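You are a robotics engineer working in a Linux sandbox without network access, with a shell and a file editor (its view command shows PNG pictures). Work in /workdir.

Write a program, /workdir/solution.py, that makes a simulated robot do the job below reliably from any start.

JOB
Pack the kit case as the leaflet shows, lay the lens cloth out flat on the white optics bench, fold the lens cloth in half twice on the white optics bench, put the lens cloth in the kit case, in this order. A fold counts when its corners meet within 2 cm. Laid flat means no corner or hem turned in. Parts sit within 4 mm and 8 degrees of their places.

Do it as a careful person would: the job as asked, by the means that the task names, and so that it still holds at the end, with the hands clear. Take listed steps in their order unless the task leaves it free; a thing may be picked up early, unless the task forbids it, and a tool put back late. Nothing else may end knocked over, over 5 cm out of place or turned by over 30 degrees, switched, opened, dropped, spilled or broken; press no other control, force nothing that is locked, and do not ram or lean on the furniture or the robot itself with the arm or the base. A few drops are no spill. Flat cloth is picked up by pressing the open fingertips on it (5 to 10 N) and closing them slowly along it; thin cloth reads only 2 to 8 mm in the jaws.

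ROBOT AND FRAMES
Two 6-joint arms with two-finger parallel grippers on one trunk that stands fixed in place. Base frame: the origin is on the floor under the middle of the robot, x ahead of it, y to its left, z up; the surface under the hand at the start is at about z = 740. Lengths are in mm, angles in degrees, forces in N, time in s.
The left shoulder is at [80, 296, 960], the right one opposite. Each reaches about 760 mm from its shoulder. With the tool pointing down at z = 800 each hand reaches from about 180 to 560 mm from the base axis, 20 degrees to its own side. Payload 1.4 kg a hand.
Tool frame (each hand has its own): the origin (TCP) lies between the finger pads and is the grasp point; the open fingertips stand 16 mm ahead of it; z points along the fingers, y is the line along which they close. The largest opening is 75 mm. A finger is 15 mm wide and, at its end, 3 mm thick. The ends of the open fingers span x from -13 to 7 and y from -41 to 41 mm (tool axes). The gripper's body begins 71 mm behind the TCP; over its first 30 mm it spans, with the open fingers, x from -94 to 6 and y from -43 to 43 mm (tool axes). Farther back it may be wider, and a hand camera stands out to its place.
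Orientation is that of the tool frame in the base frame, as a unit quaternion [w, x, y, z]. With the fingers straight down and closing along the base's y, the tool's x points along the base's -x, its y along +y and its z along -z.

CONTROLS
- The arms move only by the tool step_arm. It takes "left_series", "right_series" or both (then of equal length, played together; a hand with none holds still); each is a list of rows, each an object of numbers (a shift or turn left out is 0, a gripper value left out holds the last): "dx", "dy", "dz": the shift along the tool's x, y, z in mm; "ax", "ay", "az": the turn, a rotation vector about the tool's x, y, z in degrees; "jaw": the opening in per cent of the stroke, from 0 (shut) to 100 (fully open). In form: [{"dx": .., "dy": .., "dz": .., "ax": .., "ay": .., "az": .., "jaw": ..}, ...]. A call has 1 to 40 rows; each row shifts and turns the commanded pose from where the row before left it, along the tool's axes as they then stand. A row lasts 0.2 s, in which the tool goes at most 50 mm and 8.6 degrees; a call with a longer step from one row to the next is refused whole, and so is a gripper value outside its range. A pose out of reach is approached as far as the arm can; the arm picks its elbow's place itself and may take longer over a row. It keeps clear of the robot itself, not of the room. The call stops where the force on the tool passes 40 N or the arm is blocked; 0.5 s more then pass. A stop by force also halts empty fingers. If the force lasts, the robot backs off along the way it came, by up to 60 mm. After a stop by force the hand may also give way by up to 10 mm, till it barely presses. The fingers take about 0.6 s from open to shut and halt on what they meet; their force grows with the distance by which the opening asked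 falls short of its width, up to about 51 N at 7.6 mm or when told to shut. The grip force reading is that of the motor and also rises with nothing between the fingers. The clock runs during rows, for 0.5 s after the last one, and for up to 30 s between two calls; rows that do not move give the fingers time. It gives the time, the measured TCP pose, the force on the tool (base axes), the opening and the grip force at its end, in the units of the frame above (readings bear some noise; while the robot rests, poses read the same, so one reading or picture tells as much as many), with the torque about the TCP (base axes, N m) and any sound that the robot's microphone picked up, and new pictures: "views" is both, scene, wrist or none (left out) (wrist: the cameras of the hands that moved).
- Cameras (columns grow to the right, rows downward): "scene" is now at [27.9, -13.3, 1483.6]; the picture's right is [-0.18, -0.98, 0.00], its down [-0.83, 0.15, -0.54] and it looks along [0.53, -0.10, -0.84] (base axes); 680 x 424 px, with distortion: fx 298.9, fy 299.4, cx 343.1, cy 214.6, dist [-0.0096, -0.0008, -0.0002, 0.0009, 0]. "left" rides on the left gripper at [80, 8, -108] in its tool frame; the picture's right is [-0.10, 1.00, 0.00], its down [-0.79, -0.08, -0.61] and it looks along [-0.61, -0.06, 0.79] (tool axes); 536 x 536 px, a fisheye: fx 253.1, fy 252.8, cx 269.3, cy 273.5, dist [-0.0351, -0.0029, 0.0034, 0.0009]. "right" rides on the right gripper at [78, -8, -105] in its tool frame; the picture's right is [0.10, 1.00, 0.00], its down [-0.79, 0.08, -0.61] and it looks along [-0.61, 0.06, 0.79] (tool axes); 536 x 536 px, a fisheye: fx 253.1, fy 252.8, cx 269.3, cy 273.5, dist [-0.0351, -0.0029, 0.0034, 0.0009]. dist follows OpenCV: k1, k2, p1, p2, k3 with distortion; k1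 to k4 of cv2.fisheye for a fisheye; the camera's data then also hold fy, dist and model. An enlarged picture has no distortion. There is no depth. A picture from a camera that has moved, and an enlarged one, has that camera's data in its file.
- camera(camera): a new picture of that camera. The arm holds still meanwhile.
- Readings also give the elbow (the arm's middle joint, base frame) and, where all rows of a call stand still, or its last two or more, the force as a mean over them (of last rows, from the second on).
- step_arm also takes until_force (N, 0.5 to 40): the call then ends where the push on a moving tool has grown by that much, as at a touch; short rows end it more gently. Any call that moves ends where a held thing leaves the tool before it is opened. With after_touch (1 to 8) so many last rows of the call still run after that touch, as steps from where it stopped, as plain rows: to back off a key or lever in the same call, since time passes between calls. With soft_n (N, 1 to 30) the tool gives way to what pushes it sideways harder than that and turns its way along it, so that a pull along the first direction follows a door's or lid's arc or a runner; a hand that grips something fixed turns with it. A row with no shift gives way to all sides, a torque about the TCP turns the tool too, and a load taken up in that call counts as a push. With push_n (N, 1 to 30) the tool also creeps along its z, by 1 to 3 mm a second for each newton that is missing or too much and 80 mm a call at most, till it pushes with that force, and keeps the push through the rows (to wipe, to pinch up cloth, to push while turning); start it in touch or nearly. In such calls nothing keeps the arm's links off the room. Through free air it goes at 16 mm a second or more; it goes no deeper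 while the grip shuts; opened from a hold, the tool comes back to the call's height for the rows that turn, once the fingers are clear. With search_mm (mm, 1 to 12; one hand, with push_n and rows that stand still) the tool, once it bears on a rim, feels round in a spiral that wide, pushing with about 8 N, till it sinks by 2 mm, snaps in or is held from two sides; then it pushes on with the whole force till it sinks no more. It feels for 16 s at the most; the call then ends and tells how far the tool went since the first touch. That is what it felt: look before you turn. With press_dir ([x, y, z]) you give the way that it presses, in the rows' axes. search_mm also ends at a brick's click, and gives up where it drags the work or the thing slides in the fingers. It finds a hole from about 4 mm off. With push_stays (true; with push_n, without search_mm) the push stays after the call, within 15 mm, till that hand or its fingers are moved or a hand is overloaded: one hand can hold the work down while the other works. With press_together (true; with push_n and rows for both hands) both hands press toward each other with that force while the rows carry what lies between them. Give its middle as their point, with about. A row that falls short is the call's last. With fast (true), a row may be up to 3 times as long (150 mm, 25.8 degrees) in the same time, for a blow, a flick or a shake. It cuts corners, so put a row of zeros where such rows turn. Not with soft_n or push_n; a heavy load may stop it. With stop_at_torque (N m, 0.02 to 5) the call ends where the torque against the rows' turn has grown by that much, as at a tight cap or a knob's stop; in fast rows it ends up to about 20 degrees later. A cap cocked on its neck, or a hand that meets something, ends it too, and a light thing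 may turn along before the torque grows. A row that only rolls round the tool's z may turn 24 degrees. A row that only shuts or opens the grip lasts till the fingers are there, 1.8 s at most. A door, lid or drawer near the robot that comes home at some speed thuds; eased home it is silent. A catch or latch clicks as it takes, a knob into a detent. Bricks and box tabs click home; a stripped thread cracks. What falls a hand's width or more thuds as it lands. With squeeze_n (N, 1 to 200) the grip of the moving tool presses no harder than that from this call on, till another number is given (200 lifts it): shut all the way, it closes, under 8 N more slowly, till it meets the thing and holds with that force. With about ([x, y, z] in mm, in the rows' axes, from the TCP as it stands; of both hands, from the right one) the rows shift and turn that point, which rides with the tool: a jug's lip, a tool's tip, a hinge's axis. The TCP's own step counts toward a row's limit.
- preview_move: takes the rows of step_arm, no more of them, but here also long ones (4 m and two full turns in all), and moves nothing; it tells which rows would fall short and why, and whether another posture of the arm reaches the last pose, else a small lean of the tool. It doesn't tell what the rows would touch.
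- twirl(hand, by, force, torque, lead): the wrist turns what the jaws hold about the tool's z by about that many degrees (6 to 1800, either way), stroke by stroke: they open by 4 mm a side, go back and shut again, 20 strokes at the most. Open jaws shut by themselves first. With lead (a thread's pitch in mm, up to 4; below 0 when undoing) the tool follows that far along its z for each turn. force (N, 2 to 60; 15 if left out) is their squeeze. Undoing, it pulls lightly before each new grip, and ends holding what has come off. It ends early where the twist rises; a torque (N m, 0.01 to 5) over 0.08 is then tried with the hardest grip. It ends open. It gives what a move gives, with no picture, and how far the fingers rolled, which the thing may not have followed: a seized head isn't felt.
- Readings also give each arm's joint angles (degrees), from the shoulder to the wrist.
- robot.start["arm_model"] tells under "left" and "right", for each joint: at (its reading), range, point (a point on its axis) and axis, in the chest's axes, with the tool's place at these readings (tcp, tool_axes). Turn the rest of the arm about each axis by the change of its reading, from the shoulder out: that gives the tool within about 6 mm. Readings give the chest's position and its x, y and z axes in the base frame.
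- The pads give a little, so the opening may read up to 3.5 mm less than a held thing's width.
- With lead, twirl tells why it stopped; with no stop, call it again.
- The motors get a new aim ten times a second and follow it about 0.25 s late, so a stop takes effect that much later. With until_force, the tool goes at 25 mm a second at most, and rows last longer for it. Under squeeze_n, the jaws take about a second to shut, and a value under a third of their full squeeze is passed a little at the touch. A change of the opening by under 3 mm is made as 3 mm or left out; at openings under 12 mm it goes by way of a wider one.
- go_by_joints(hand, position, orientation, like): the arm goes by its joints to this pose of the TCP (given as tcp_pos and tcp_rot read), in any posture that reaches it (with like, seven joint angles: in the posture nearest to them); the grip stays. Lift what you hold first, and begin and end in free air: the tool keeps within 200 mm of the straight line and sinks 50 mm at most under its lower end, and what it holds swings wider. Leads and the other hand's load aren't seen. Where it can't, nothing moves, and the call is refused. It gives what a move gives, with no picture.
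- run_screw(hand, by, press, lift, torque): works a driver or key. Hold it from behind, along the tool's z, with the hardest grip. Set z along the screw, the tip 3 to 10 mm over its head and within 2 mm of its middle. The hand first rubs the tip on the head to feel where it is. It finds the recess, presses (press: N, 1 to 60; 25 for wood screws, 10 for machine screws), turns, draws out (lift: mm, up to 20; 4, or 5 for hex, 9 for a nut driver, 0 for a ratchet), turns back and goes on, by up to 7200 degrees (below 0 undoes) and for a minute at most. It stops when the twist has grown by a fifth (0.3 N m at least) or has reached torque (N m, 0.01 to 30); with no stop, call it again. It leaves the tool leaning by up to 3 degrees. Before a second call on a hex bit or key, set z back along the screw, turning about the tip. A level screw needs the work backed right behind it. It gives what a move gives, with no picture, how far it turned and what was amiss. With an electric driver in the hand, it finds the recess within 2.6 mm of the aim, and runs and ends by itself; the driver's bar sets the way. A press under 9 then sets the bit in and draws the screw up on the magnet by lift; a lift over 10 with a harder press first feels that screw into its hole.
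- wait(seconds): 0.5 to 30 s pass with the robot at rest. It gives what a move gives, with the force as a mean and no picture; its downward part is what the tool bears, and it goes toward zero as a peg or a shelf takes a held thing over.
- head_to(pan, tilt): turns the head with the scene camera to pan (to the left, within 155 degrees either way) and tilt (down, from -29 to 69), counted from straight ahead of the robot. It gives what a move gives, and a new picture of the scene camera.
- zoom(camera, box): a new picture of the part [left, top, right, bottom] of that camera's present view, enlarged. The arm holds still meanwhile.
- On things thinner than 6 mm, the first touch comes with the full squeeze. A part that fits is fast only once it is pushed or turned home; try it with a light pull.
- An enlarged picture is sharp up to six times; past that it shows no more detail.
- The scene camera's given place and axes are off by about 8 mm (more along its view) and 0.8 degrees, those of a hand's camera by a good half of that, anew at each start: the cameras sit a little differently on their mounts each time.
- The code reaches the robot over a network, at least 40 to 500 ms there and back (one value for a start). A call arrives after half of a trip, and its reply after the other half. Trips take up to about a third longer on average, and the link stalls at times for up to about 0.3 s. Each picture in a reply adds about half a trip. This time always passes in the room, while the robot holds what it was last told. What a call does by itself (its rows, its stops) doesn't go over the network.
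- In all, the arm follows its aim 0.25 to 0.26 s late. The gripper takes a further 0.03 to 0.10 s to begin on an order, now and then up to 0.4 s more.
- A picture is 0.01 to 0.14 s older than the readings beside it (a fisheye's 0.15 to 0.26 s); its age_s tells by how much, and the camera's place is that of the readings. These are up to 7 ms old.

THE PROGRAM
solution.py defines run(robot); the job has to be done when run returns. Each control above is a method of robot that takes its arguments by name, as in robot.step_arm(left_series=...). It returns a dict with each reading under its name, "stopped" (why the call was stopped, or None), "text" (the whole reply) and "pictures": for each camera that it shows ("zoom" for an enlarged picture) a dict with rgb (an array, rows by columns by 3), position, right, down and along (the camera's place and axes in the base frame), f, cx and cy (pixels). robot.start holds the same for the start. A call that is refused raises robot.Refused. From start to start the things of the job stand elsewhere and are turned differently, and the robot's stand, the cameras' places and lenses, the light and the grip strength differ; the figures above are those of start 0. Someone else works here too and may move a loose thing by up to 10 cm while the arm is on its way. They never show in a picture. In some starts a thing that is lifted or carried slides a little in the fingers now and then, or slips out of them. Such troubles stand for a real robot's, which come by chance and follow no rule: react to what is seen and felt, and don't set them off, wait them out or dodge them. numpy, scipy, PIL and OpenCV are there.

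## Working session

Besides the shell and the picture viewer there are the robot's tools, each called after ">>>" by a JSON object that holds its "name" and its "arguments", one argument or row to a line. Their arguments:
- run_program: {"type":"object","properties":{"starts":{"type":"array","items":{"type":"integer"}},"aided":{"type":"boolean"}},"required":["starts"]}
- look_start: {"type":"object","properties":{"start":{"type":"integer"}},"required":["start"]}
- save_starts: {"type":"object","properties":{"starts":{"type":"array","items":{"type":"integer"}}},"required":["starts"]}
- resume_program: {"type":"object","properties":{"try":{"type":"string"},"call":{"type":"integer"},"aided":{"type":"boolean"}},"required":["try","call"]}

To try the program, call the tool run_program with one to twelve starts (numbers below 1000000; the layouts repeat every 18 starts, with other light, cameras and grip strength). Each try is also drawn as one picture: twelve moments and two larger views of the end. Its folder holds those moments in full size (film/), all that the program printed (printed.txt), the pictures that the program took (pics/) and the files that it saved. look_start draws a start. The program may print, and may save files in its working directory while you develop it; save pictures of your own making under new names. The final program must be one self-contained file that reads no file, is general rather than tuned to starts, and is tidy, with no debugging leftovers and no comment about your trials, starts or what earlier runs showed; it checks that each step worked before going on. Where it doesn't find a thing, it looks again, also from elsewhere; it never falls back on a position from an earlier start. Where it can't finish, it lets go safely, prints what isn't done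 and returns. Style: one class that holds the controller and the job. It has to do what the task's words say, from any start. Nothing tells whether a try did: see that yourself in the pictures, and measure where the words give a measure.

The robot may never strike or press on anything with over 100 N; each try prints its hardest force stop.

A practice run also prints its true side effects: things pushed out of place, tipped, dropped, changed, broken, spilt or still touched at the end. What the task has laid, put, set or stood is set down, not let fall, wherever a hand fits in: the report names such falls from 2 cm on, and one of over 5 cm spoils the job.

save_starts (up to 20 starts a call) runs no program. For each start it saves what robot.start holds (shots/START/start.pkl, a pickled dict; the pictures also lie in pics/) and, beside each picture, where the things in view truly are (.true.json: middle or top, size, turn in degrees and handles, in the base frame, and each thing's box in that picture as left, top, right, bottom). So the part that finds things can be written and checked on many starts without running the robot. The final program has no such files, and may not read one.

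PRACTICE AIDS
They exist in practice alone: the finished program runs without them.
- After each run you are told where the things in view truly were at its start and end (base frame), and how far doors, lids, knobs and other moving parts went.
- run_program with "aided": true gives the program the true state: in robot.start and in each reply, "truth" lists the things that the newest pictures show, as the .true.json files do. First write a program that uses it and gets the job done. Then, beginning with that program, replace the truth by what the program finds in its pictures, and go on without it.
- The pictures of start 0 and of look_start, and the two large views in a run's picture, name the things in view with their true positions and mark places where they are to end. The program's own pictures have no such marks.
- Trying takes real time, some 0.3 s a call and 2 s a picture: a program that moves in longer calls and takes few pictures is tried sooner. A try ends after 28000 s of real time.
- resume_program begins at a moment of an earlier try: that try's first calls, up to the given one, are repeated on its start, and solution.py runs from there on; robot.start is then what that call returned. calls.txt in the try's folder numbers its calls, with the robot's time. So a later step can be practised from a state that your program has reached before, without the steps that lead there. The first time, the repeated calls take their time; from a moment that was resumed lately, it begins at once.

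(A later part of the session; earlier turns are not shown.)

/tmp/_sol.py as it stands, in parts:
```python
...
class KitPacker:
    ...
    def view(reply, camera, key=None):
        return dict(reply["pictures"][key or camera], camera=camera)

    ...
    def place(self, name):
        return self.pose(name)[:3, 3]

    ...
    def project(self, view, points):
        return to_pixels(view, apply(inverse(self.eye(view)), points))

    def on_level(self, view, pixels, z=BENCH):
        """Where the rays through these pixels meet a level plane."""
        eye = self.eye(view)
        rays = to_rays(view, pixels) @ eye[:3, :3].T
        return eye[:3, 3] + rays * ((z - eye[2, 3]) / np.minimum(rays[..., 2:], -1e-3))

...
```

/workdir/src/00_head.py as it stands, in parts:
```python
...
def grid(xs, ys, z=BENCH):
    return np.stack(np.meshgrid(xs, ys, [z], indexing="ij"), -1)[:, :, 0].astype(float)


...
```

```bash
cd /workdir && cat src/70_spread.py src/90_run.py src/20_motion.py
```

```text
    # ------------------------------------------------------------------ spreading the cloth

    def case_side(self):
        return apply(self.pose("case"), SHAPES["case"][0])[:, 1].max()

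    def work_place(self):
        """Where the middle of the spread cloth's near hem belongs, with room from the leaflet and the case."""
        y = max(self.case_side() + CLOTH / 2 + 45, 100)
        foot = apply(self.leaflet, grid([0], np.arange(-210, 211, 10), 0)[0])
        back = foot[np.abs(foot[:, 1] - y) < CLOTH / 2 + 20, 0].min(initial=800)
        return np.array([min(max(self.front_edge + 32, 282), max(back - CLOTH - 12, self.front_edge + 12)), y, BENCH])

    def take_any(self, hands, corners):
        """One of these hands pinches the first of these corners that it can get at. Gives that hand, or None."""
        for corner, order in itertools.product(corners, range(len(hands))):
            hand = sorted(hands, key=lambda hand: -SIDE[hand] * (corner.tip[1] + 60))[order]
            spot = corner.tip - 30 * toward(corner.out)
            grasp = self.choose_pinch(hand, spot, corner.out, (0, 25, -25, 50, -50, 80, -80))
            if grasp:
                self.pinch({hand: grasp}, 14)
                return hand
        return None

    def trail(self, hand, yaw):
        """Lets the cloth hang from a hand, then draws it out on the bench toward that hand's side."""
        side, x, tip = SIDE[hand], max(self.front_edge + 125, 390), self.tip(hand)
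        start = max(self.case_side() + 80, -200) if hand == "left" else 330
        way = [np.array([x, start + side * run, BENCH + z]) for run, z in ((70, 425), (0, 415), (120, 295), (290, 125), (420, 60))]
        self.lift([hand], 50)
        self.lead({hand: [(point, yaw) for point in [at_height((tip + way[0]) / 2, BENCH + 300)] + way[:2]]}, pace=36, rest=2)
        self.lead({hand: [(point, yaw) for point in way[2:]]})

    def take_two_tips(self, view):
        """One hand trails the cloth by a tip, so that it lies like a kite; the other takes a side tip of the kite."""
        points = self.hem(view)[0]
        middle = points.mean(0)
        def promise(corner):
            jut = corner.tip - middle
            return length(jut) + 0.8 * jut @ toward(-28) - 2.5 * corner.flaw + self.random.normal(0, 6 * self.lays)
        blunt = [Corner(point, heading(point - middle), 0) for point in points[::20]]
        holder = self.take_any(SIDE, sorted(self.corners(view), key=promise)[::-1] + sorted(blunt, key=promise)[::-1])
        if holder is None:
            raise Setback("no hand can get at the cloth")
        for yaw, farthest in ((0, 320), (-60, 345), (30, 420)):
            self.trail(holder, yaw * SIDE[holder])
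            view, held = self.look_at_cloth([OTHER[holder]]), self.tip(holder)
            tips = [corner for corner in self.corners(view) if 150 + 10 * corner.flaw < length(corner.tip - held) < farthest]
            tips.sort(key=lambda corner: corner.flaw + abs(length(corner.tip - held) - 250) / 20)
            if self.take_any([OTHER[holder]], tips):
                return
        raise Setback("no second tip of the cloth was found")

    def take_near_hem(self, view):
        """Both hands pinch the best near hem that they can get at, just inside of its corners."""
        for left, right in self.near_hems(view):
            across, least_tilt = heading(left.tip - right.tip), self.tilt_apart(length(left.tip - right.tip) - 26)
            def plan(hand, corners):
                spot = corners[0].tip - 13 * SIDE[hand] * toward(across) + 23 * toward(across - 90)
                return self.choose_pinch(hand, spot, across + 90, (0, 12, -12, 24, -24, 36, -36, 50, -50),
                                         (90 * SIDE[hand],), least_tilt=least_tilt)
            if plan("left", [left]) and plan("right", [right]):
                self.pinch_by_sight({"left": [left], "right": [right]}, plan)
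                return True
        return False

    def lay(self):
        """Hangs the cloth taut between the hands and lays it out, away from the robot.

        Drawn up over the bench's edge, its lower hem cannot tuck under. It keeps sharp bends,
        so it is let go while it still slants down from the fingers.
        """
        (near, y, _), edge = self.work_place(), self.front_edge
        inward = {hand: toward(self.yaw(hand)) @ (self.tip(OTHER[hand]) - self.tip(hand)) > 0 for hand in SIDE}
        def apart():
            return length(self.tip("left") - self.tip("right"))
        def both(*way):
            return {hand: [(np.array([x, y + side * width / 2, BENCH + z]), -side * yaw * inward[hand]) for x, z, yaw in way]
                    for hand, side in SIDE.items()}
        width = max(apart() - 8, 240)
        self.lift(SIDE, 50)
        self.lead(both((near + 70, 170, 70), (near + 50, 315, 80)))
        while apart() > width - 10 and width < 400:
            width += 22
            self.lead(both((near + 50, 315, 80)), pace=12, rest=1)
        width = apart() + 5
        self.lead(both((max(edge - 35, 190), 305, 80), (max(edge - 35, 190), 215, 80)), pace=22)
        self.lead(both((edge + 150, 150, 80), (near + 255, 42, 70)), pace=18)
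        self.open_and_rise(SIDE)
        self.lays += 1

    def spread(self, view, _):
        if not self.take_near_hem(view):
            self.take_two_tips(view)
        self.lay()

    def smooth(self, corner):
        """Unrolls a curled corner with shut fingertips and presses it down."""
        for hand in sorted(SIDE, key=lambda hand: -SIDE[hand] * corner.tip[1]):
            for yaw in corner.out + np.array([90, -90, 0, 180]):
                way = [self.upright(hand, at_height(corner.tip - back * toward(corner.out), BENCH + z), yaw)
                       for back, z in ((50, 100), (50, 25), (46, 5), (24, 5), (16, 10), (8, 9), (6, 1))]
                if all(pose is not None for pose in way):
                    self.travel({hand: way[:2]}, jaw=0)
                    self.go(hand, *way[2:], pace=5, relative=True)
                    self.press({hand: way[-1]}, TIP, [5, 5, 0])
                    self.rise([hand], BENCH + 70, pace=15)
                    return self.park([hand])

    # ------------------------------------------------------------------ the job

    def free_hands(self):
        """Sets down what the hands hold and lifts them clear. The part at work has to be found anew."""
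        name = self.at_work
        hand = self.things.get(name, [None])[0]
        if hand in SIDE and self.opening(hand) > WIDTH[name] - 9:
            self.rise([hand], BENCH + 100, pace=8)
            self.set_down(hand, name, frame(self.free_spot(name)))
        self.things.pop(name, None)
        holders = [hand for hand in SIDE if name is None and self.holds_cloth(hand)]
        if holders:
            self.drop_off(holders)
        for hand in SIDE:
            if self.place(hand)[2] < BENCH + 120:
                self.grip([hand], 52, 52)
                self.rise([hand], BENCH + 130, pace=15)

    def succeeds(self, *steps):
        try:
            for step in steps:
                step()
        except (Setback, self.robot.Refused) as setback:
            print("Setback:", setback)
            return False
        return True

    def do_job(self):
        steps = [("finding the things", self.survey)]
        steps += [("packing the " + name, functools.partial(self.pack, name)) for name in PARTS]
        steps += [("spreading, folding and stowing the cloth", self.put_cloth_away)]
        while steps and any(self.succeeds(self.free_hands, steps[0][1]) for _ in range(8)):
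            self.at_work = None
            print("Done:", steps.pop(0)[0])
        if steps:
            any(self.succeeds(self.free_hands, functools.partial(self.park, SIDE)) for _ in range(3))
            print("Not done:", "; ".join(title for title, _ in steps))


def run(robot):
    KitPacker(robot).do_job()

    # ------------------------------------------------------------------ motion

    def command_for(self, hand, target):
        """The pose to ask of an arm so that its tool truly gets to the target."""
        pose = target
        for _ in range(4):
            posture = joints(hand, pose)
            pose = chain(hand, posture)[0] @ inverse(self.true_pose(hand, posture, self.mean)) @ target
        return pose

    def leeway(self, hand, target):
        return slack(hand, self.command_for(hand, target))

    def first_in_reach(self, hand, poses, margin):
        return next((pose for pose in poses if slack(hand, pose) > -19 and self.leeway(hand, pose) > margin), None)

    def leaning(self, hand, pose, margin=0):
        """The pose, leant about the fingertips as far as the reach or the trunk makes needful."""
        tip = apply(pose, TIP)
        way = tip - SHOULDER * [1, SIDE[hand], 1]
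        across = toward(90 if tip[0] < 260 and length(way[:2]) < 420 else heading(way) - 90)
        leant = (frame(tip, turn(lean * across) @ pose[:3, :3]) @ frame(-TIP) for lean in range(0, 91, 3))
        reached = self.first_in_reach(hand, leant, margin)
        return pose if reached is None else reached

    def clearance(self, points, ignore=()):
        """The least distance from these points to the leaflet and to the things on the bench."""
        sheet = self.leaflet @ frame(axes=turn([0, np.degrees(np.arcsin(LEAFLET_SLOPE[0])), 0]))
        gaps = [outside_box(apply(inverse(sheet), points), (-4, -216, -100), (200, 216, 304))]
        for name in set(self.things) - set(ignore):
            local = apply(inverse(self.pose(name)), points)
            if name == "case":
                hollow = outside_box(local - TRAY, (-103, -103, -200), (103, 103, 900))
                gaps.append(np.maximum(outside_box(local, *SHAPES[name][0][[0, -1]]), -hollow))
            else:
                gaps.append(outside_box(np.c_[length(local[:, :2]), local[:, 2]], (-19, -9), (19, HEIGHT[name])))
        return np.min(gaps)

    def over_tray(self, points, margin=0):
        return np.abs(apply(inverse(self.pose("case")), points) - TRAY)[..., :2].max() < 107 + margin

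    def ground(self, point):
        """The place under a point on the bench or on the tray's floor."""
        return at_height(point, BENCH + TRAY[2] * self.over_tray(point))

    def hand_points(self, hand, opening):
        """Points all over a hand, in its tool frame."""
        fingers = [(FINGER_END + [0, opening / 2, 0]) * [1, side, 1] for side in (1, -1)]
        return np.concatenate([filled(piece) for piece in fingers + self.hand_bulk(hand, opening)])

    def move(self, paths, pace=40, relative=False, **options):
        """Leads hands through lists of true poses.

        With relative, each arm keeps its present lag behind its command, so that small steps come true.
        """
        ways = {}
        for hand, path in paths.items():
            lag, twist = gap(self.read_pose(hand), self.aim[hand]) if relative else np.zeros((2, 3))
            commands = [self.command_for(hand, self.leaning(hand, pose)) for pose in path]
            ways[hand] = [frame(c[:3, 3] + lag, turn(twist) @ c[:3, :3]) for c in commands]
        return self.follow(ways, pace, **options)

    def follow(self, commands, pace, jaw=None, rest=0, **options):
        """Goes through lists of commanded poses; pace is the longest row, jaw the opening in mm."""
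        ways = {hand: [self.aim[hand], *way] for hand, way in commands.items()}
        legs = np.array([[length(np.array(gap(a, b))) for a, b in zip(way, way[1:])] for way in ways.values()])
        counts = np.ceil((legs / [pace, 8]).max((0, 2)) + 1e-6).astype(int)
        steps = {hand: [blend(a, b, (i + 1) / n) for a, b, n in zip(way, way[1:], counts) for i in range(n)]
                 + way[-1:] * rest for hand, way in ways.items()}
        for first in range(0, counts.sum() + rest, 40):
            batch = {hand: poses[first:first + 40] for hand, poses in steps.items()}
            reply = self.play(batch, [] if jaw is None else [jaw], **options)
            if reply["stopped"]:
                break
        return reply

    def play(self, steps, openings, **options):
        """Sends one call's rows and keeps track of the commanded poses."""
        series = {}
        for hand, poses in steps.items():
            poses.insert(0, self.aim[hand])
            changes = [inverse(a) @ b for a, b in zip(poses, poses[1:])]
            rows = [np.r_[change[:3, 3], turn_vector(change[:3, :3])].round(4).tolist() for change in changes]
            series[hand + "_series"] = [dict(zip(("dx", "dy", "dz", "ax", "ay", "az"), row)) for row in rows]
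            for row, opening in zip(series[hand + "_series"], openings):
                row["jaw"] = float(opening / 0.75)
        reply = self.call("step_arm", **series, **options)
        if any("out of reach" in key for key in reply):
            reply["stopped"] = reply["stopped"] or "out of reach"
        for hand, poses in steps.items():
            read = self.read_pose(hand)
            if "now the measured one" in (reply["stopped"] or ""):
                self.aim[hand], self.aim_known[hand] = read, False
            elif reply["stopped"] or "push_n" in options:
                nearest = min(poses, key=lambda pose: length(np.array(gap(pose, read))) @ [1, 2])
                self.aim[hand], self.aim_known[hand] = frame(read[:3, 3], nearest[:3, :3]), False
            else:
                self.aim[hand] = poses[-1]
        return reply

    def go(self, hand, *poses, **options):
        return self.move({hand: poses}, **options)

    def travel(self, paths, **options):
        """A move that ends in free air, where the readings tell what the arms have been commanded."""
        reply = self.move(paths, **options)
        if reply["stopped"]:
            raise Setback("the move was stopped: " + reply["stopped"])
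        for hand in paths:
            if not self.aim_known[hand]:
                self.aim[hand], self.aim_known[hand] = self.read_pose(hand), True
        return reply

    def loaded(self, hand, command, point, force):
        """The command under which the soft arm stays in a pose while it exerts a force at a point of its tool."""
        posture = joints(hand, command)
        _, pivots, axes = chain(hand, posture)
        return chain(hand, posture + np.cross(axes, apply(command, point) - pivots) @ force / STIFFNESS)[0]

    def press(self, poses, point, forces, **options):
        """Hands press straight down with one force after the other; point is where, in the tool frame."""
        steps = {hand: [self.loaded(hand, self.command_for(hand, pose), point, -force * UP) for force in forces]
                 for hand, pose in poses.items()}
        return self.follow(steps, 10, **options)

    def grip(self, hands, *openings, **options):
        rows = [{"jaw": opening / 0.75} for opening in openings]
        return self.call("step_arm", **{hand + "_series": rows for hand in hands}, **options)

    def rise(self, hands, height, **options):
        """Lifts hands straight up, to this height of the TCP at the least."""
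        return self.travel({hand: [shifted(self.pose(hand), UP * max(0, height - self.place(hand)[2]))]
                            for hand in hands}, **options)

    def park(self, hands, **options):
        """Takes hands out of the scene camera's sight."""
        spots = {hand: frame([250, 520 * SIDE[hand], 980], tool_axes(30 * SIDE[hand])) for hand in hands}
        paths = {hand: [shifted(self.pose(hand), UP * max(0, 870 - self.place(hand)[2])), spot]
                 for hand, spot in spots.items() if length(spot[:3, 3] - self.place(hand)) > 50}
        if paths:
            self.travel(paths, pace=48, **options)
```

```bash
cd /workdir && cat exp/dev.py exp/full.py exp/e49.py; cat dev/vv.sh; sed -n 1,75p src/00_head.py
```

```text
import pickle, time, traceback
np.set_printoptions(precision=1, suppress=True, linewidth=200)
_LOG = open('out.txt', 'w')
def say(*a):
    _LOG.write(' '.join(('%.2f' % x if isinstance(x, float) else str(x)) for x in a) + '\n'); _LOG.flush()
TN = {'case': 'kit case', 'camera': 'vision camera', 'lens': 'camera lens', 'dust cap': 'dust cap', 'lens cap': 'lens cap'}
class Dev(KitPacker):
    def __init__(s, robot):
        s.log = []; s.T = {}; s.npic = 0; s.t0 = time.time()
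        s.note('start', {}, robot.start)
        if 'scene' not in robot.start.get('pictures', {}): robot.start.setdefault('pictures', {})['scene'] = {}
        super().__init__(robot)
    def note(s, name, args, r):
        for t in r.get('truth') or []:
            if 'centre' in t or 'bench' in t['name']: s.T[t['name']] = t
        s.log.append(dict(name=name, args=args, r=r))
    def state(s): return pickle.dumps({k: v for k, v in s.__dict__.items() if k not in ('robot', 'log', 'reply', 'scene')} | {'scene': {k: v for k, v in s.scene.items() if k not in ('hsv', 'shades', 'rgb')}})
    def call(s, control, **a):
        s.log[-1]['state'] = s.state()
        r = super().call(control, **a); s.note(control, a, r)
        n = len(s.log) - 1
        if control == 'step_arm':
            for h in SIDE:
                if h + '_series' in a:
                    p = s.pose(h); z = p[:3, 2]
                    say(n, 't%.0f/%.0f' % (r['t'], time.time() - s.t0), h[0], p[:3, 3], 'yaw %.0f tilt %.0f' % (heading(p[:3, 1]) - 90, np.degrees(np.arccos(-z[2]))), 'F', np.array(r[h + '_contact_force']).round().astype(int), 'op %.1f' % r[h + '_opening'],
                        ' '.join('%s=%s' % (k[:5], v) for k, v in a.items() if 'series' not in k and k not in ('press_dir', 'views')), 'REACH' * any('out of reach' in k for k in r), (r['stopped'] or '')[:60], r.get('heard', ''))
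        else: say(n, control, a)
        return r
    def errors(s, names):
        return {n: (apply(s.pose(n), UP * HEIGHT[n] / 2) - s.T[TN[n]]['centre']).round(1).tolist() for n in names if n in s.things and TN[n] in s.T}
    def observe(s, view, names=None, starts=0):
        h = view['camera']; a = s.pose(h) if h in SIDE else None
        o = super().observe(view, names, starts)
        say('    obs', h[0], ' '.join('%s%d' % (k.replace('dust cap', 'Y').replace('lens cap', 'R')[:3], 100 * v) for k, v in o.items()), np.r_[gap(a, s.pose(h))] if h in SIDE else '')
        return o
    def resume(s, run, n):
        L = pickle.load(open('/workdir/runs/%s/log.pkl' % run, 'rb')); st = pickle.loads(L[n]['state']); st.pop('t0'); st.pop('npic')
        s.log = [dict(name='pad', r={})] * n + s.log
        s.__dict__.update(st); s.scene['rgb'] = np.zeros((424, 680, 3), np.uint8)
    def save(s):
        s.log[-1]['state'] = s.state(); pickle.dump(s.log, open('log.pkl', 'wb'))
def run(robot):
    k = Dev(robot)
    try: main(k)
    except Exception: say(traceback.format_exc()); print('EXC')
    finally: k.save()
def _cl(s, tag='', at=None, half=230):
    at = np.array([420, 60, 740.]) if at is None else np.array(at, float)
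    v = s.close_up(at + box((-half, half), (-half, half), (0,))); t = s.T['lens cloth']; s.npic += 1
    im = v['rgb'][..., ::-1].copy(); cv2.putText(im, '%d %s' % (len(s.log) - 1, tag), (5, 22), 0, .8, (255, 0, 0), 2); cv2.imwrite('c%02d.png' % s.npic, im)
    c = np.array(t['own_corners']) + (s.place('case') - s.T['kit case']['centre']) * [1, 1, 0]
    say('CLOTH', len(s.log) - 1, tag, c.round().astype(int).tolist(), t['lies_open'], t['top_z'], 'sides', length(c - np.roll(c, -1, 0)).round(), {k: v for k, v in t.items() if k not in ('name', 'centre', 'corners', 'top_z', 'own_corners', 'lies_open', 'box')} or '')
    return c
Dev.cl = _cl
def _w(s, hand, tag='', half=65):
    c = s.project(s.view(s.robot.start, hand) if 0 else s.picture(hand), s.tip(hand)).astype(int).tolist() if 0 else [265 if hand == 'left' else 273, 265]
    v = s.view(s.call('zoom', camera=hand, box=[c[0] - half, c[1] - half, c[0] + half, c[1] + half]), hand, 'zoom'); s.npic += 1
    im = cv2.resize(v['rgb'][..., ::-1], (680, 680))[128:552].copy(); cv2.putText(im, '%d %s' % (len(s.log) - 1, tag), (5, 42), 0, 1.2, (255, 0, 0), 2); cv2.imwrite('c%02d.png' % s.npic, im)
Dev.w = _w
def _wf(s, v, tag=''):
    im = cv2.resize(v['rgb'][..., ::-1], (680, 680))[20:444].copy(); s.npic += 1; cv2.putText(im, '%d %s' % (len(s.log) - 1, tag), (5, 42), 0, 1.2, (255, 120, 0), 2); cv2.imwrite('c%02d.png' % s.npic, im)
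Dev.wf = _wf
def _top(s, tag, at, half=170):
    c = s.cl(tag, at, half); v = s.view(s.log[-1]['r'], 'scene', 'zoom'); sc = 212 / half
    P = grid(at[0] - (np.arange(424) - 212) / sc, at[1] - (np.arange(680) - 340) / sc, 744); u = s.project(v, P).astype(np.float32)
    im = cv2.remap(v['rgb'][..., ::-1].copy(), u[..., 0], u[..., 1], cv2.INTER_CUBIC)
    for i, p in enumerate(c): cv2.circle(im, (int(340 - (p[1] - at[1]) * sc), int(212 - (p[0] - at[0]) * sc)), 3, [(255, 0, 0), (0, 255, 0), (255, 255, 0), (255, 0, 255)][i], -1)
    cv2.putText(im, '%d %s' % (len(s.log) - 1, tag), (5, 22), 0, .8, (255, 0, 0), 2); cv2.imwrite('c%02d.png' % s.npic, im); return c
Dev.top = _top
def variant(*options):
    n = int(open('/tmp/variant').read()); open('/tmp/variant', 'w').write(str(n + 1)); say('NOTE variant', options[n]); return options[n]
def _look(s, hands=tuple(SIDE)):
    v = KitPacker.look_at_cloth(s, hands); t = s.T.get('lens cloth'); P = s.hem(v)[0]; s.npic += 1
    at = (P.min(0) + P.max(0)) / 2; sc = min(424 / (np.ptp(P[:, 0]) + 50), 680 / (np.ptp(P[:, 1]) + 50))
    u = s.project(v, grid(at[0] - (np.arange(424) - 212) / sc, at[1] - (np.arange(680) - 340) / sc, 742)).astype(np.float32)
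    im = cv2.remap(v['rgb'][..., ::-1].copy(), u[..., 0], u[..., 1], cv2.INTER_CUBIC); px = lambda p: (int(340 - (p[1] - at[1]) * sc), int(212 - (p[0] - at[0]) * sc))
    for c in s.corners(v): cv2.line(im, px(c.tip + 4 * toward(c.out)), px(c.tip + 14 * toward(c.out)), (0, 0, 0), 2); cv2.putText(im, '%.0f' % c.flaw, px(c.tip + 18 * toward(c.out)), 0, .7, (0, 0, 0), 2)
    note = ''
    if t:
        c = np.array(t['own_corners']) + (s.place('case') - s.T['kit case']['centre']) * [1, 1, 0]
        for i, p in enumerate(c): cv2.circle(im, px(p), 5, [(255, 0, 0), (0, 255, 0), (255, 255, 0), (255, 0, 255)][i], -1)
        note = 'open %.2f sides %s z %s' % (t['lies_open'], length(c - np.roll(c, -1, 0)).round().astype(int), (c[:, 2] - 740).astype(int))
    sh = s.sheet(v) if len(hands) == 2 else None
    if sh: m = s.measure(v, sh); note += ' seen %s %.0f %s' % (m[0].round().astype(int), m[1], np.round([c.flaw for c in sh]).astype(int))
    say('CLOTH', len(s.log) - 1, note, 'x %.0f..%.0f' % (P[:, 0].min(), P[:, 0].max()))
    cv2.putText(im, '%d' % (len(s.log) - 1), (50, 26), 0, 1, (255, 0, 0), 2); cv2.imwrite('c%02d.png' % s.npic, im); return v
Dev.look_at_cloth = _look
def _pinch(s, grasps, *a):
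    r = KitPacker.pinch(s, grasps, *a)
    say('NOTE pinch', len(s.log) - 1, *['%s %s yaw %.0f tilt %.0f op %.1f' % (h[0], s.tip(h).round().astype(int), s.yaw(h), np.degrees(np.arccos(-s.pose(h)[2, 2])), s.opening(h)) for h in grasps]); return r
Dev.pinch = _pinch
def _auto(s):
    """resume: finds the run and call by the robot's time and pose"""
    import glob, os
    r0 = s.robot.start
    for run in open('/tmp/resume_from').read().split():
        L = pickle.load(open('/workdir/runs/%s/log.pkl' % run, 'rb'))
        n = [i for i, e in enumerate(L) if 'state' in e and abs(e['r'].get('t', -9) - r0['t']) < 0.3 and e['r'].get('left_tcp_pos', r0['left_tcp_pos']) == r0['left_tcp_pos']]
        if n: return s.resume(run, n[-1])
def _snap(s, tag=''):
    if s.scene['rgb'].max() == 0 or abs(heading(s.scene['along'])) > 20: s.face([450, 60, 740])
    v = s.view(s.call('zoom', camera='scene', box=[150, 60, 590, 334]), 'scene', 'zoom'); s.npic += 1; t = s.T['lens cloth']
    im = v['rgb'][..., ::-1].copy(); cv2.putText(im, '%d %s' % (len(s.log) - 1, tag), (50, 26), 0, 1, (255, 0, 0), 2); cv2.imwrite('c%02d.png' % s.npic, im)
    say('CLOTH', len(s.log) - 1, tag, (np.array(t['own_corners']) + (s.place('case') - s.T['kit case']['centre']) * [1, 1, 0]).round().astype(int).tolist())
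Dev.snap = _snap
def film(*names):
    for name in names:
        def f(s, *a, _f=getattr(Dev, name), _n=name, **k):
            r = _f(s, *a, **k); keep = s.reply; s.snap(_n); s.reply = keep; return r
        setattr(Dev, name, f)
def print(*a): say('SETBACK' if a[0] == 'Setback:' else 'NOTE', *a)
_cf = Dev.count_folds
def _cf2(s, v, sh): r = _cf(s, v, sh); say('NOTE folds', r); return r
Dev.count_folds = _cf2
def limit(n):
    def call(s, control, _c=Dev.call, **a):
        if len(s.log) > n: raise SystemError('enough')
        return _c(s, control, **a)
    Dev.call = call
def stepwise(parts=(0,4,8,20)):
    def play(s, steps, openings, _p=Dev.play, **o):
        if 'squeeze_n' not in o: return _p(s, steps, openings, **o)
        for a,b in zip(parts,parts[1:]):
            for h in steps: s.w(h,'row%d'%a,60)
            r=_p(s,{h:v[a:b] for h,v in steps.items()},openings[a:b],**o)
        for h in steps: s.w(h,'op%.1f'%r[h+'_opening'],60)
        return r
    Dev.play=play
def flat_run(k, *cases, calls=75):
    run, n, *rest = variant(*cases); k.resume('065_start%d' % run if isinstance(run, int) else run, n); limit(n + calls)
    for d in rest: globals().update(d)
    k.put_cloth_away()
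def until_pad(k,*cases,calls=45):
    def stop(*a): raise SystemExit
    Dev.stow=Dev.spread=stop; o=Dev.out_of_place; Dev.out_of_place=lambda s,sh: o(s,sh) if s.folds<2 else None
    try: flat_run(k,*cases,calls=calls)
    except SystemExit: pass
    except Setback as e: say('SETBACK',e)
def _edge(s,v,*a):
    p,w=KitPacker.edge(s,v,*a)
    if v['camera']=='scene':
        im=v['rgb'][...,::-1].copy(); cv2.polylines(im,[s.project(v,np.array([p-a[2]*w,p+a[2]*w])).astype(np.int32)],True,(0,255,0),1); s.npic+=1; cv2.imwrite('c%02d.png'%s.npic,im); say('CLOTH',len(s.log)-1,'drawn')
    return p,w
Dev.edge=_edge
def layers(k,tag=''):
    c=np.array(k.T['lens cloth']['own_corners']); c=c[getattr(k,'order',np.argsort(-c[:,2]))]
    out=heading(c[3]-k.T['lens cloth']['centre']) if tag!='lead' else 225; d=(c-c[3])[:3]; I=lambda v:v.round().astype(int).tolist()
    say('FOLD',len(k.log)-1,tag,I(c[3,:2]),'t',I(d@toward(out+90)),'rho',I(d@toward(out)),'z',I(d[:,2]),'pair %.0f max %.0f'%(length(c[0]-c[1]),length(c[:,None]-c).max()))
def _fold(s,v,sh):
    if 'lens cloth' in s.T:
        c=np.array(s.T['lens cloth']['own_corners']); far,left=((c-c.mean(0))[:,:2]>0).T
        try: s.order=[np.flatnonzero(m)[0] for m in (far&left,~far&left,~far&~left,far&~left)]; say('NOTE fold',len(s.log)-1,'z',c[s.order,2]-740)
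        except IndexError: pass
    KitPacker.fold(s,v,sh)
Dev.fold=_fold
def _turn(s):
    if 'lens cloth' in s.T and hasattr(s,'order'):
        c=np.array(s.T['lens cloth']['own_corners'])[s.order]; say('FOLD1',len(s.log)-1,'inner-outer L',c[1]-c[0],'R',c[2]-c[3],'hem-edge %.0f'%(c[3,0]-s.front_edge))
    s.turning=1
    try: KitPacker.turn_over(s)
    finally: s.turning=0
Dev.turn_over=_turn
def _lead(s,*a,**k):
    KitPacker.lead(s,*a,**k)
    if getattr(s,'turning',0) and 'lens cloth' in s.T: layers(s,'lead')
Dev.lead=_lead
def _look2(s,*a,_f=Dev.look_at_cloth):
    v=_f(s,*a)
    if hasattr(s,'order') and 'lens cloth' in s.T and not getattr(s,'turning',0) and s.T['lens cloth']['lies_open']<.35: layers(s)
    return v
Dev.look_at_cloth=_look2
def _sight(s,v,cs,r):
    o=KitPacker.sight(s,v,cs,r); say('NOTE sight',*['MISS' if a is b else '%s %.0f f%.0f'%((a.tip-b.tip)[:2].round(),wrap(a.out-b.out),a.flaw) for a,b in zip(o,cs)]); return o
Dev.sight=_sight
def _gather(s,grasps,poses,span,*a):
    say('NOTE land',*['%s %s'%(h[0],(s.tip(h)-apply(poses[h],TIP)).round(1)) for h in poses]); return KitPacker.gather(s,grasps,poses,span,*a)
Dev.gather=_gather
limit(300)
def main(k): k.do_job()
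def main(k):
    run,n,g=variant(*CASES); globals().update(g); k.resume(run,n)
    if run.startswith('065'): v=KitPacker.look_at_cloth(k); k.fold(v,k.sheet(v))
    else: k.turn_over()
    k.look_at_cloth()
#!/bin/bash
# vv.sh N cols width: montage + notes of the newest N runs
cd /workdir; rm -f dev/m.png; fs=""; for d in $(ls -d runs/* | tail -$1); do echo $d; grep -E "${4:-CLOTH|Error|SETB|REACH|stopped|File|NOTE}" $d/out.txt | cut -c1-150; fs="$fs $(ls $d/c[0-9]*.png 2>/dev/null)"; done; python3 dev/mont.py ${2:-4} ${3:-400} $fs 2>/dev/null
"""Packs the vision kit, then spreads the lens cloth, folds it twice and stows it in the case.

The arms' readings are off by degrees, so one Kalman filter holds the errors of arms and cameras
together with the poses of all things. It is fed with outlines seen in the pictures.
Lengths are in mm and angles in degrees, joint angles in radians. Poses are 4 x 4 matrices.
"""
import functools
import itertools
from collections import namedtuple

import cv2
import numpy as np
from scipy import ndimage

BENCH = 740.0
SIDE = {"left": 1, "right": -1}
OTHER = {"left": "right", "right": "left"}
UP = np.array([0.0, 0.0, 1.0])


def unit(v):
    v = np.asarray(v, float)
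    return v / (np.linalg.norm(v, axis=-1, keepdims=True) + 1e-12)


def length(v):
    return np.linalg.norm(v, axis=-1)


def heading(v):
    return np.degrees(np.arctan2(v[1], v[0]))


def toward(angle):
    return np.array([np.cos(np.radians(angle)), np.sin(np.radians(angle)), 0.0])


def wrap(angle, period=360.0):
    return (angle + period / 2) % period - period / 2


def crossing(a, along_a, b, along_b):
    """Where two level lines meet."""
    return a + along_a * np.cross(b - a, along_b)[2] / (np.cross(along_a, along_b)[2] + 1e-9)


def line_through(points):
    """A point on, and the direction of, the level line that fits these points best."""
    dx, dy, x, y = cv2.fitLine(points[:, :2].astype(np.float32), cv2.DIST_L1, 0, 0.01, 0.01).ravel()
    return np.array([x, y, points[0, 2]]), np.array([dx, dy, 0.0])


def stretch(loop, first, last):
    """The points of a closed outline from one index on to another."""
    return np.roll(loop, -first, 0)[:max((last - first) % len(loop), 8)]


def at_height(point, z):
    return np.array([point[0], point[1], z], float)


def turn(vector):
    return cv2.Rodrigues(np.radians(np.asarray(vector, float)))[0]


def turn_vector(matrix):
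    return np.degrees(cv2.Rodrigues(np.ascontiguousarray(matrix))[0].ravel())


def frame(position=(0, 0, 0), axes=None):
    pose = np.eye(4)
    pose[:3, 3] = position
    if axes is not None:
        pose[:3, :3] = axes
    return pose
```

```bash
cd /workdir && grep -l "NOTE sight" runs/1[1-3]*/out.txt | tr '\n' ' '; cat dev/mont.py; cat dev/sum.py; cat dev/ed.py
```

```text
import sys
from PIL import Image, ImageDraw
import os
def mont(files,out,cols=3,w=None,label=True):
    ims=[Image.open(f).convert('RGB') for f in files]
    if w: ims=[i.resize((w,int(i.height*w/i.width)),Image.LANCZOS) for i in ims]
    W=max(i.width for i in ims);H=max(i.height for i in ims)
    rows=(len(ims)+cols-1)//cols
    M=Image.new('RGB',(W*min(cols,len(ims)),H*rows))
    for k,i in enumerate(ims):
        if label: ImageDraw.Draw(i).text((2,2),os.path.basename(files[k])[:-4],fill=(0,255,0))
        M.paste(i,((k%cols)*W,(k//cols)*H))
    M.save(out)
if __name__=='__main__':
    mont(sys.argv[3:],'/workdir/dev/m.png',int(sys.argv[1]),int(sys.argv[2]) or None)
import sys,glob,re
for d in sorted(glob.glob('/workdir/runs/%s*'%sys.argv[1]),key=lambda d:int(d.split('start')[1])):
    o=[];n=0
    for l in open(d+'/out.txt'):
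        m=re.match(r'(\d+) ',l)
        if m: n=int(m.group(1))
        m=re.match(r'CLOTH (\d+) open (\S+)',l)
        if m: o.append('%s:%d'%(m.group(1),100*float(m.group(2))))
        if l.startswith('NOTE folds'): o[-1]+={'None':'x'}.get(l.split()[2],'F'+l.split()[2])
        if l.startswith('SETB'):
            t=l[17:].strip().replace('the move was stopped: ','').replace('the ','')[:34]
            if not o or t not in o[-1]: o.append('[%d %s]'%(n,t))
        if 'Error' in l and 'raise' not in l: o.append(l.strip()[:60])
    print(d.split('_')[-1],' '.join(o))
def sub(f,*pairs):
    p='/workdir/src/'+f if not f.startswith('/') else f; s=open(p).read()
    for a,b in zip(pairs[::2],pairs[1::2]):
        assert s.count(a)==1,(s.count(a),a[:80]); s=s.replace(a,b)
    open(p,'w').write(s)
def meth(f,name,new):
    """replace a whole def (method or function) by new text"""
    import re
    p='/workdir/src/'+f if not f.startswith('/') else f; s=open(p).read()
    m=re.search(r'^( *)(@staticmethod\n *)?def %s\('%name,s,re.M); ind=m.group(1)
    e=re.compile(r'\n\n+(?= {0,%d}\S)'%len(ind)).search(s,m.end())
    end=e.start() if e else len(s.rstrip('\n'))
    s=s[:m.start()]+new.strip('\n')+s[end:] if new.strip() else s[:m.start()]+s[e.end() if e else len(s):]
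    open(p,'w').write(s)
import glob
def S(*pairs):
    """replace unique text in whichever src file has it"""
    for a,b in zip(pairs[::2],pairs[1::2]):
        fs=[f for f in glob.glob('/workdir/src/[0-9]*.py') if a in open(f).read()]; assert len(fs)==1,(fs,a[:80]); sub(fs[0],a,b)
def M(name,new):
    fs=[f for f in glob.glob('/workdir/src/[0-9]*.py') if 'def %s('%name in open(f).read()]; assert len(fs)==1,(fs,name); meth(fs[0],name,new)
```

```bash
cd /workdir && cat > dev/flap.py <<'E'
import sys,pickle,glob,re
exec(''.join(open(f).read() for f in sorted(glob.glob('/workdir/src/[0-9]*.py'))))
np.set_printoptions(precision=0,suppress=True)
def load(run,n,L={}):
    if run not in L: L.clear(); L[run]=pickle.load(open('/workdir/runs/%s/log.pkl'%run,'rb'))
    l=L[run]; k=KitPacker.__new__(KitPacker); k.__dict__.update(pickle.loads(l[n]['state']))
    k.reply=next(e['r'] for e in l[n::-1] if 'left_tcp_pos' in e['r'])
    return k,l[n]
def top(k,v,at,sc=4,size=(400,400),marks=True):
    H,W=size; u=k.project(v,grid(at[0]-(np.arange(H)-H/2)/sc,at[1]-(np.arange(W)-W/2)/sc,742)).astype(np.float32)
    im=cv2.remap(v['rgb'][...,::-1].copy(),u[...,0],u[...,1],cv2.INTER_CUBIC); px=lambda p:(int(W/2-(p[1]-at[1])*sc),int(H/2-(p[0]-at[0])*sc))
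    return im,px
def truth(k): return (np.array(k.T['lens cloth']['own_corners'])+(k.place('case')-k.T['kit case']['centre'])*[1,1,0])[k.order]
if __name__=='__main__':
    ims=[]
    for run in sys.argv[1:]:
        t=open('/workdir/runs/%s/out.txt'%run).read().split('\n'); i=[j for j,l in enumerate(t) if 'NOTE sight' in l][0]; n=int(t[i-1].split()[1])
        k,e=load(run,n); v=k.view(e['r'],'scene','zoom'); c=truth(k); im,px=top(k,v,c.mean(0),3)
        for i,p in enumerate(c): cv2.circle(im,px(k.on_level(v,k.project(v,p),742)),3,[(255,0,0),(0,255,0),(255,255,0),(255,0,255)][i],-1)
        cv2.putText(im,run,(5,20),0,.6,(255,0,0),2); ims.append(im)
    while len(ims)%4: ims.append(ims[0]*0)
    cv2.imwrite('/workdir/dev/m.png',np.vstack([np.hstack(ims[i:i+4]) for i in range(0,len(ims),4)]))
E
python3 dev/flap.py 124_start12 125_start0 126_start2 127_start12 130_start12 133_start12 134_start2 135_start0
```

```text
(no output)
```

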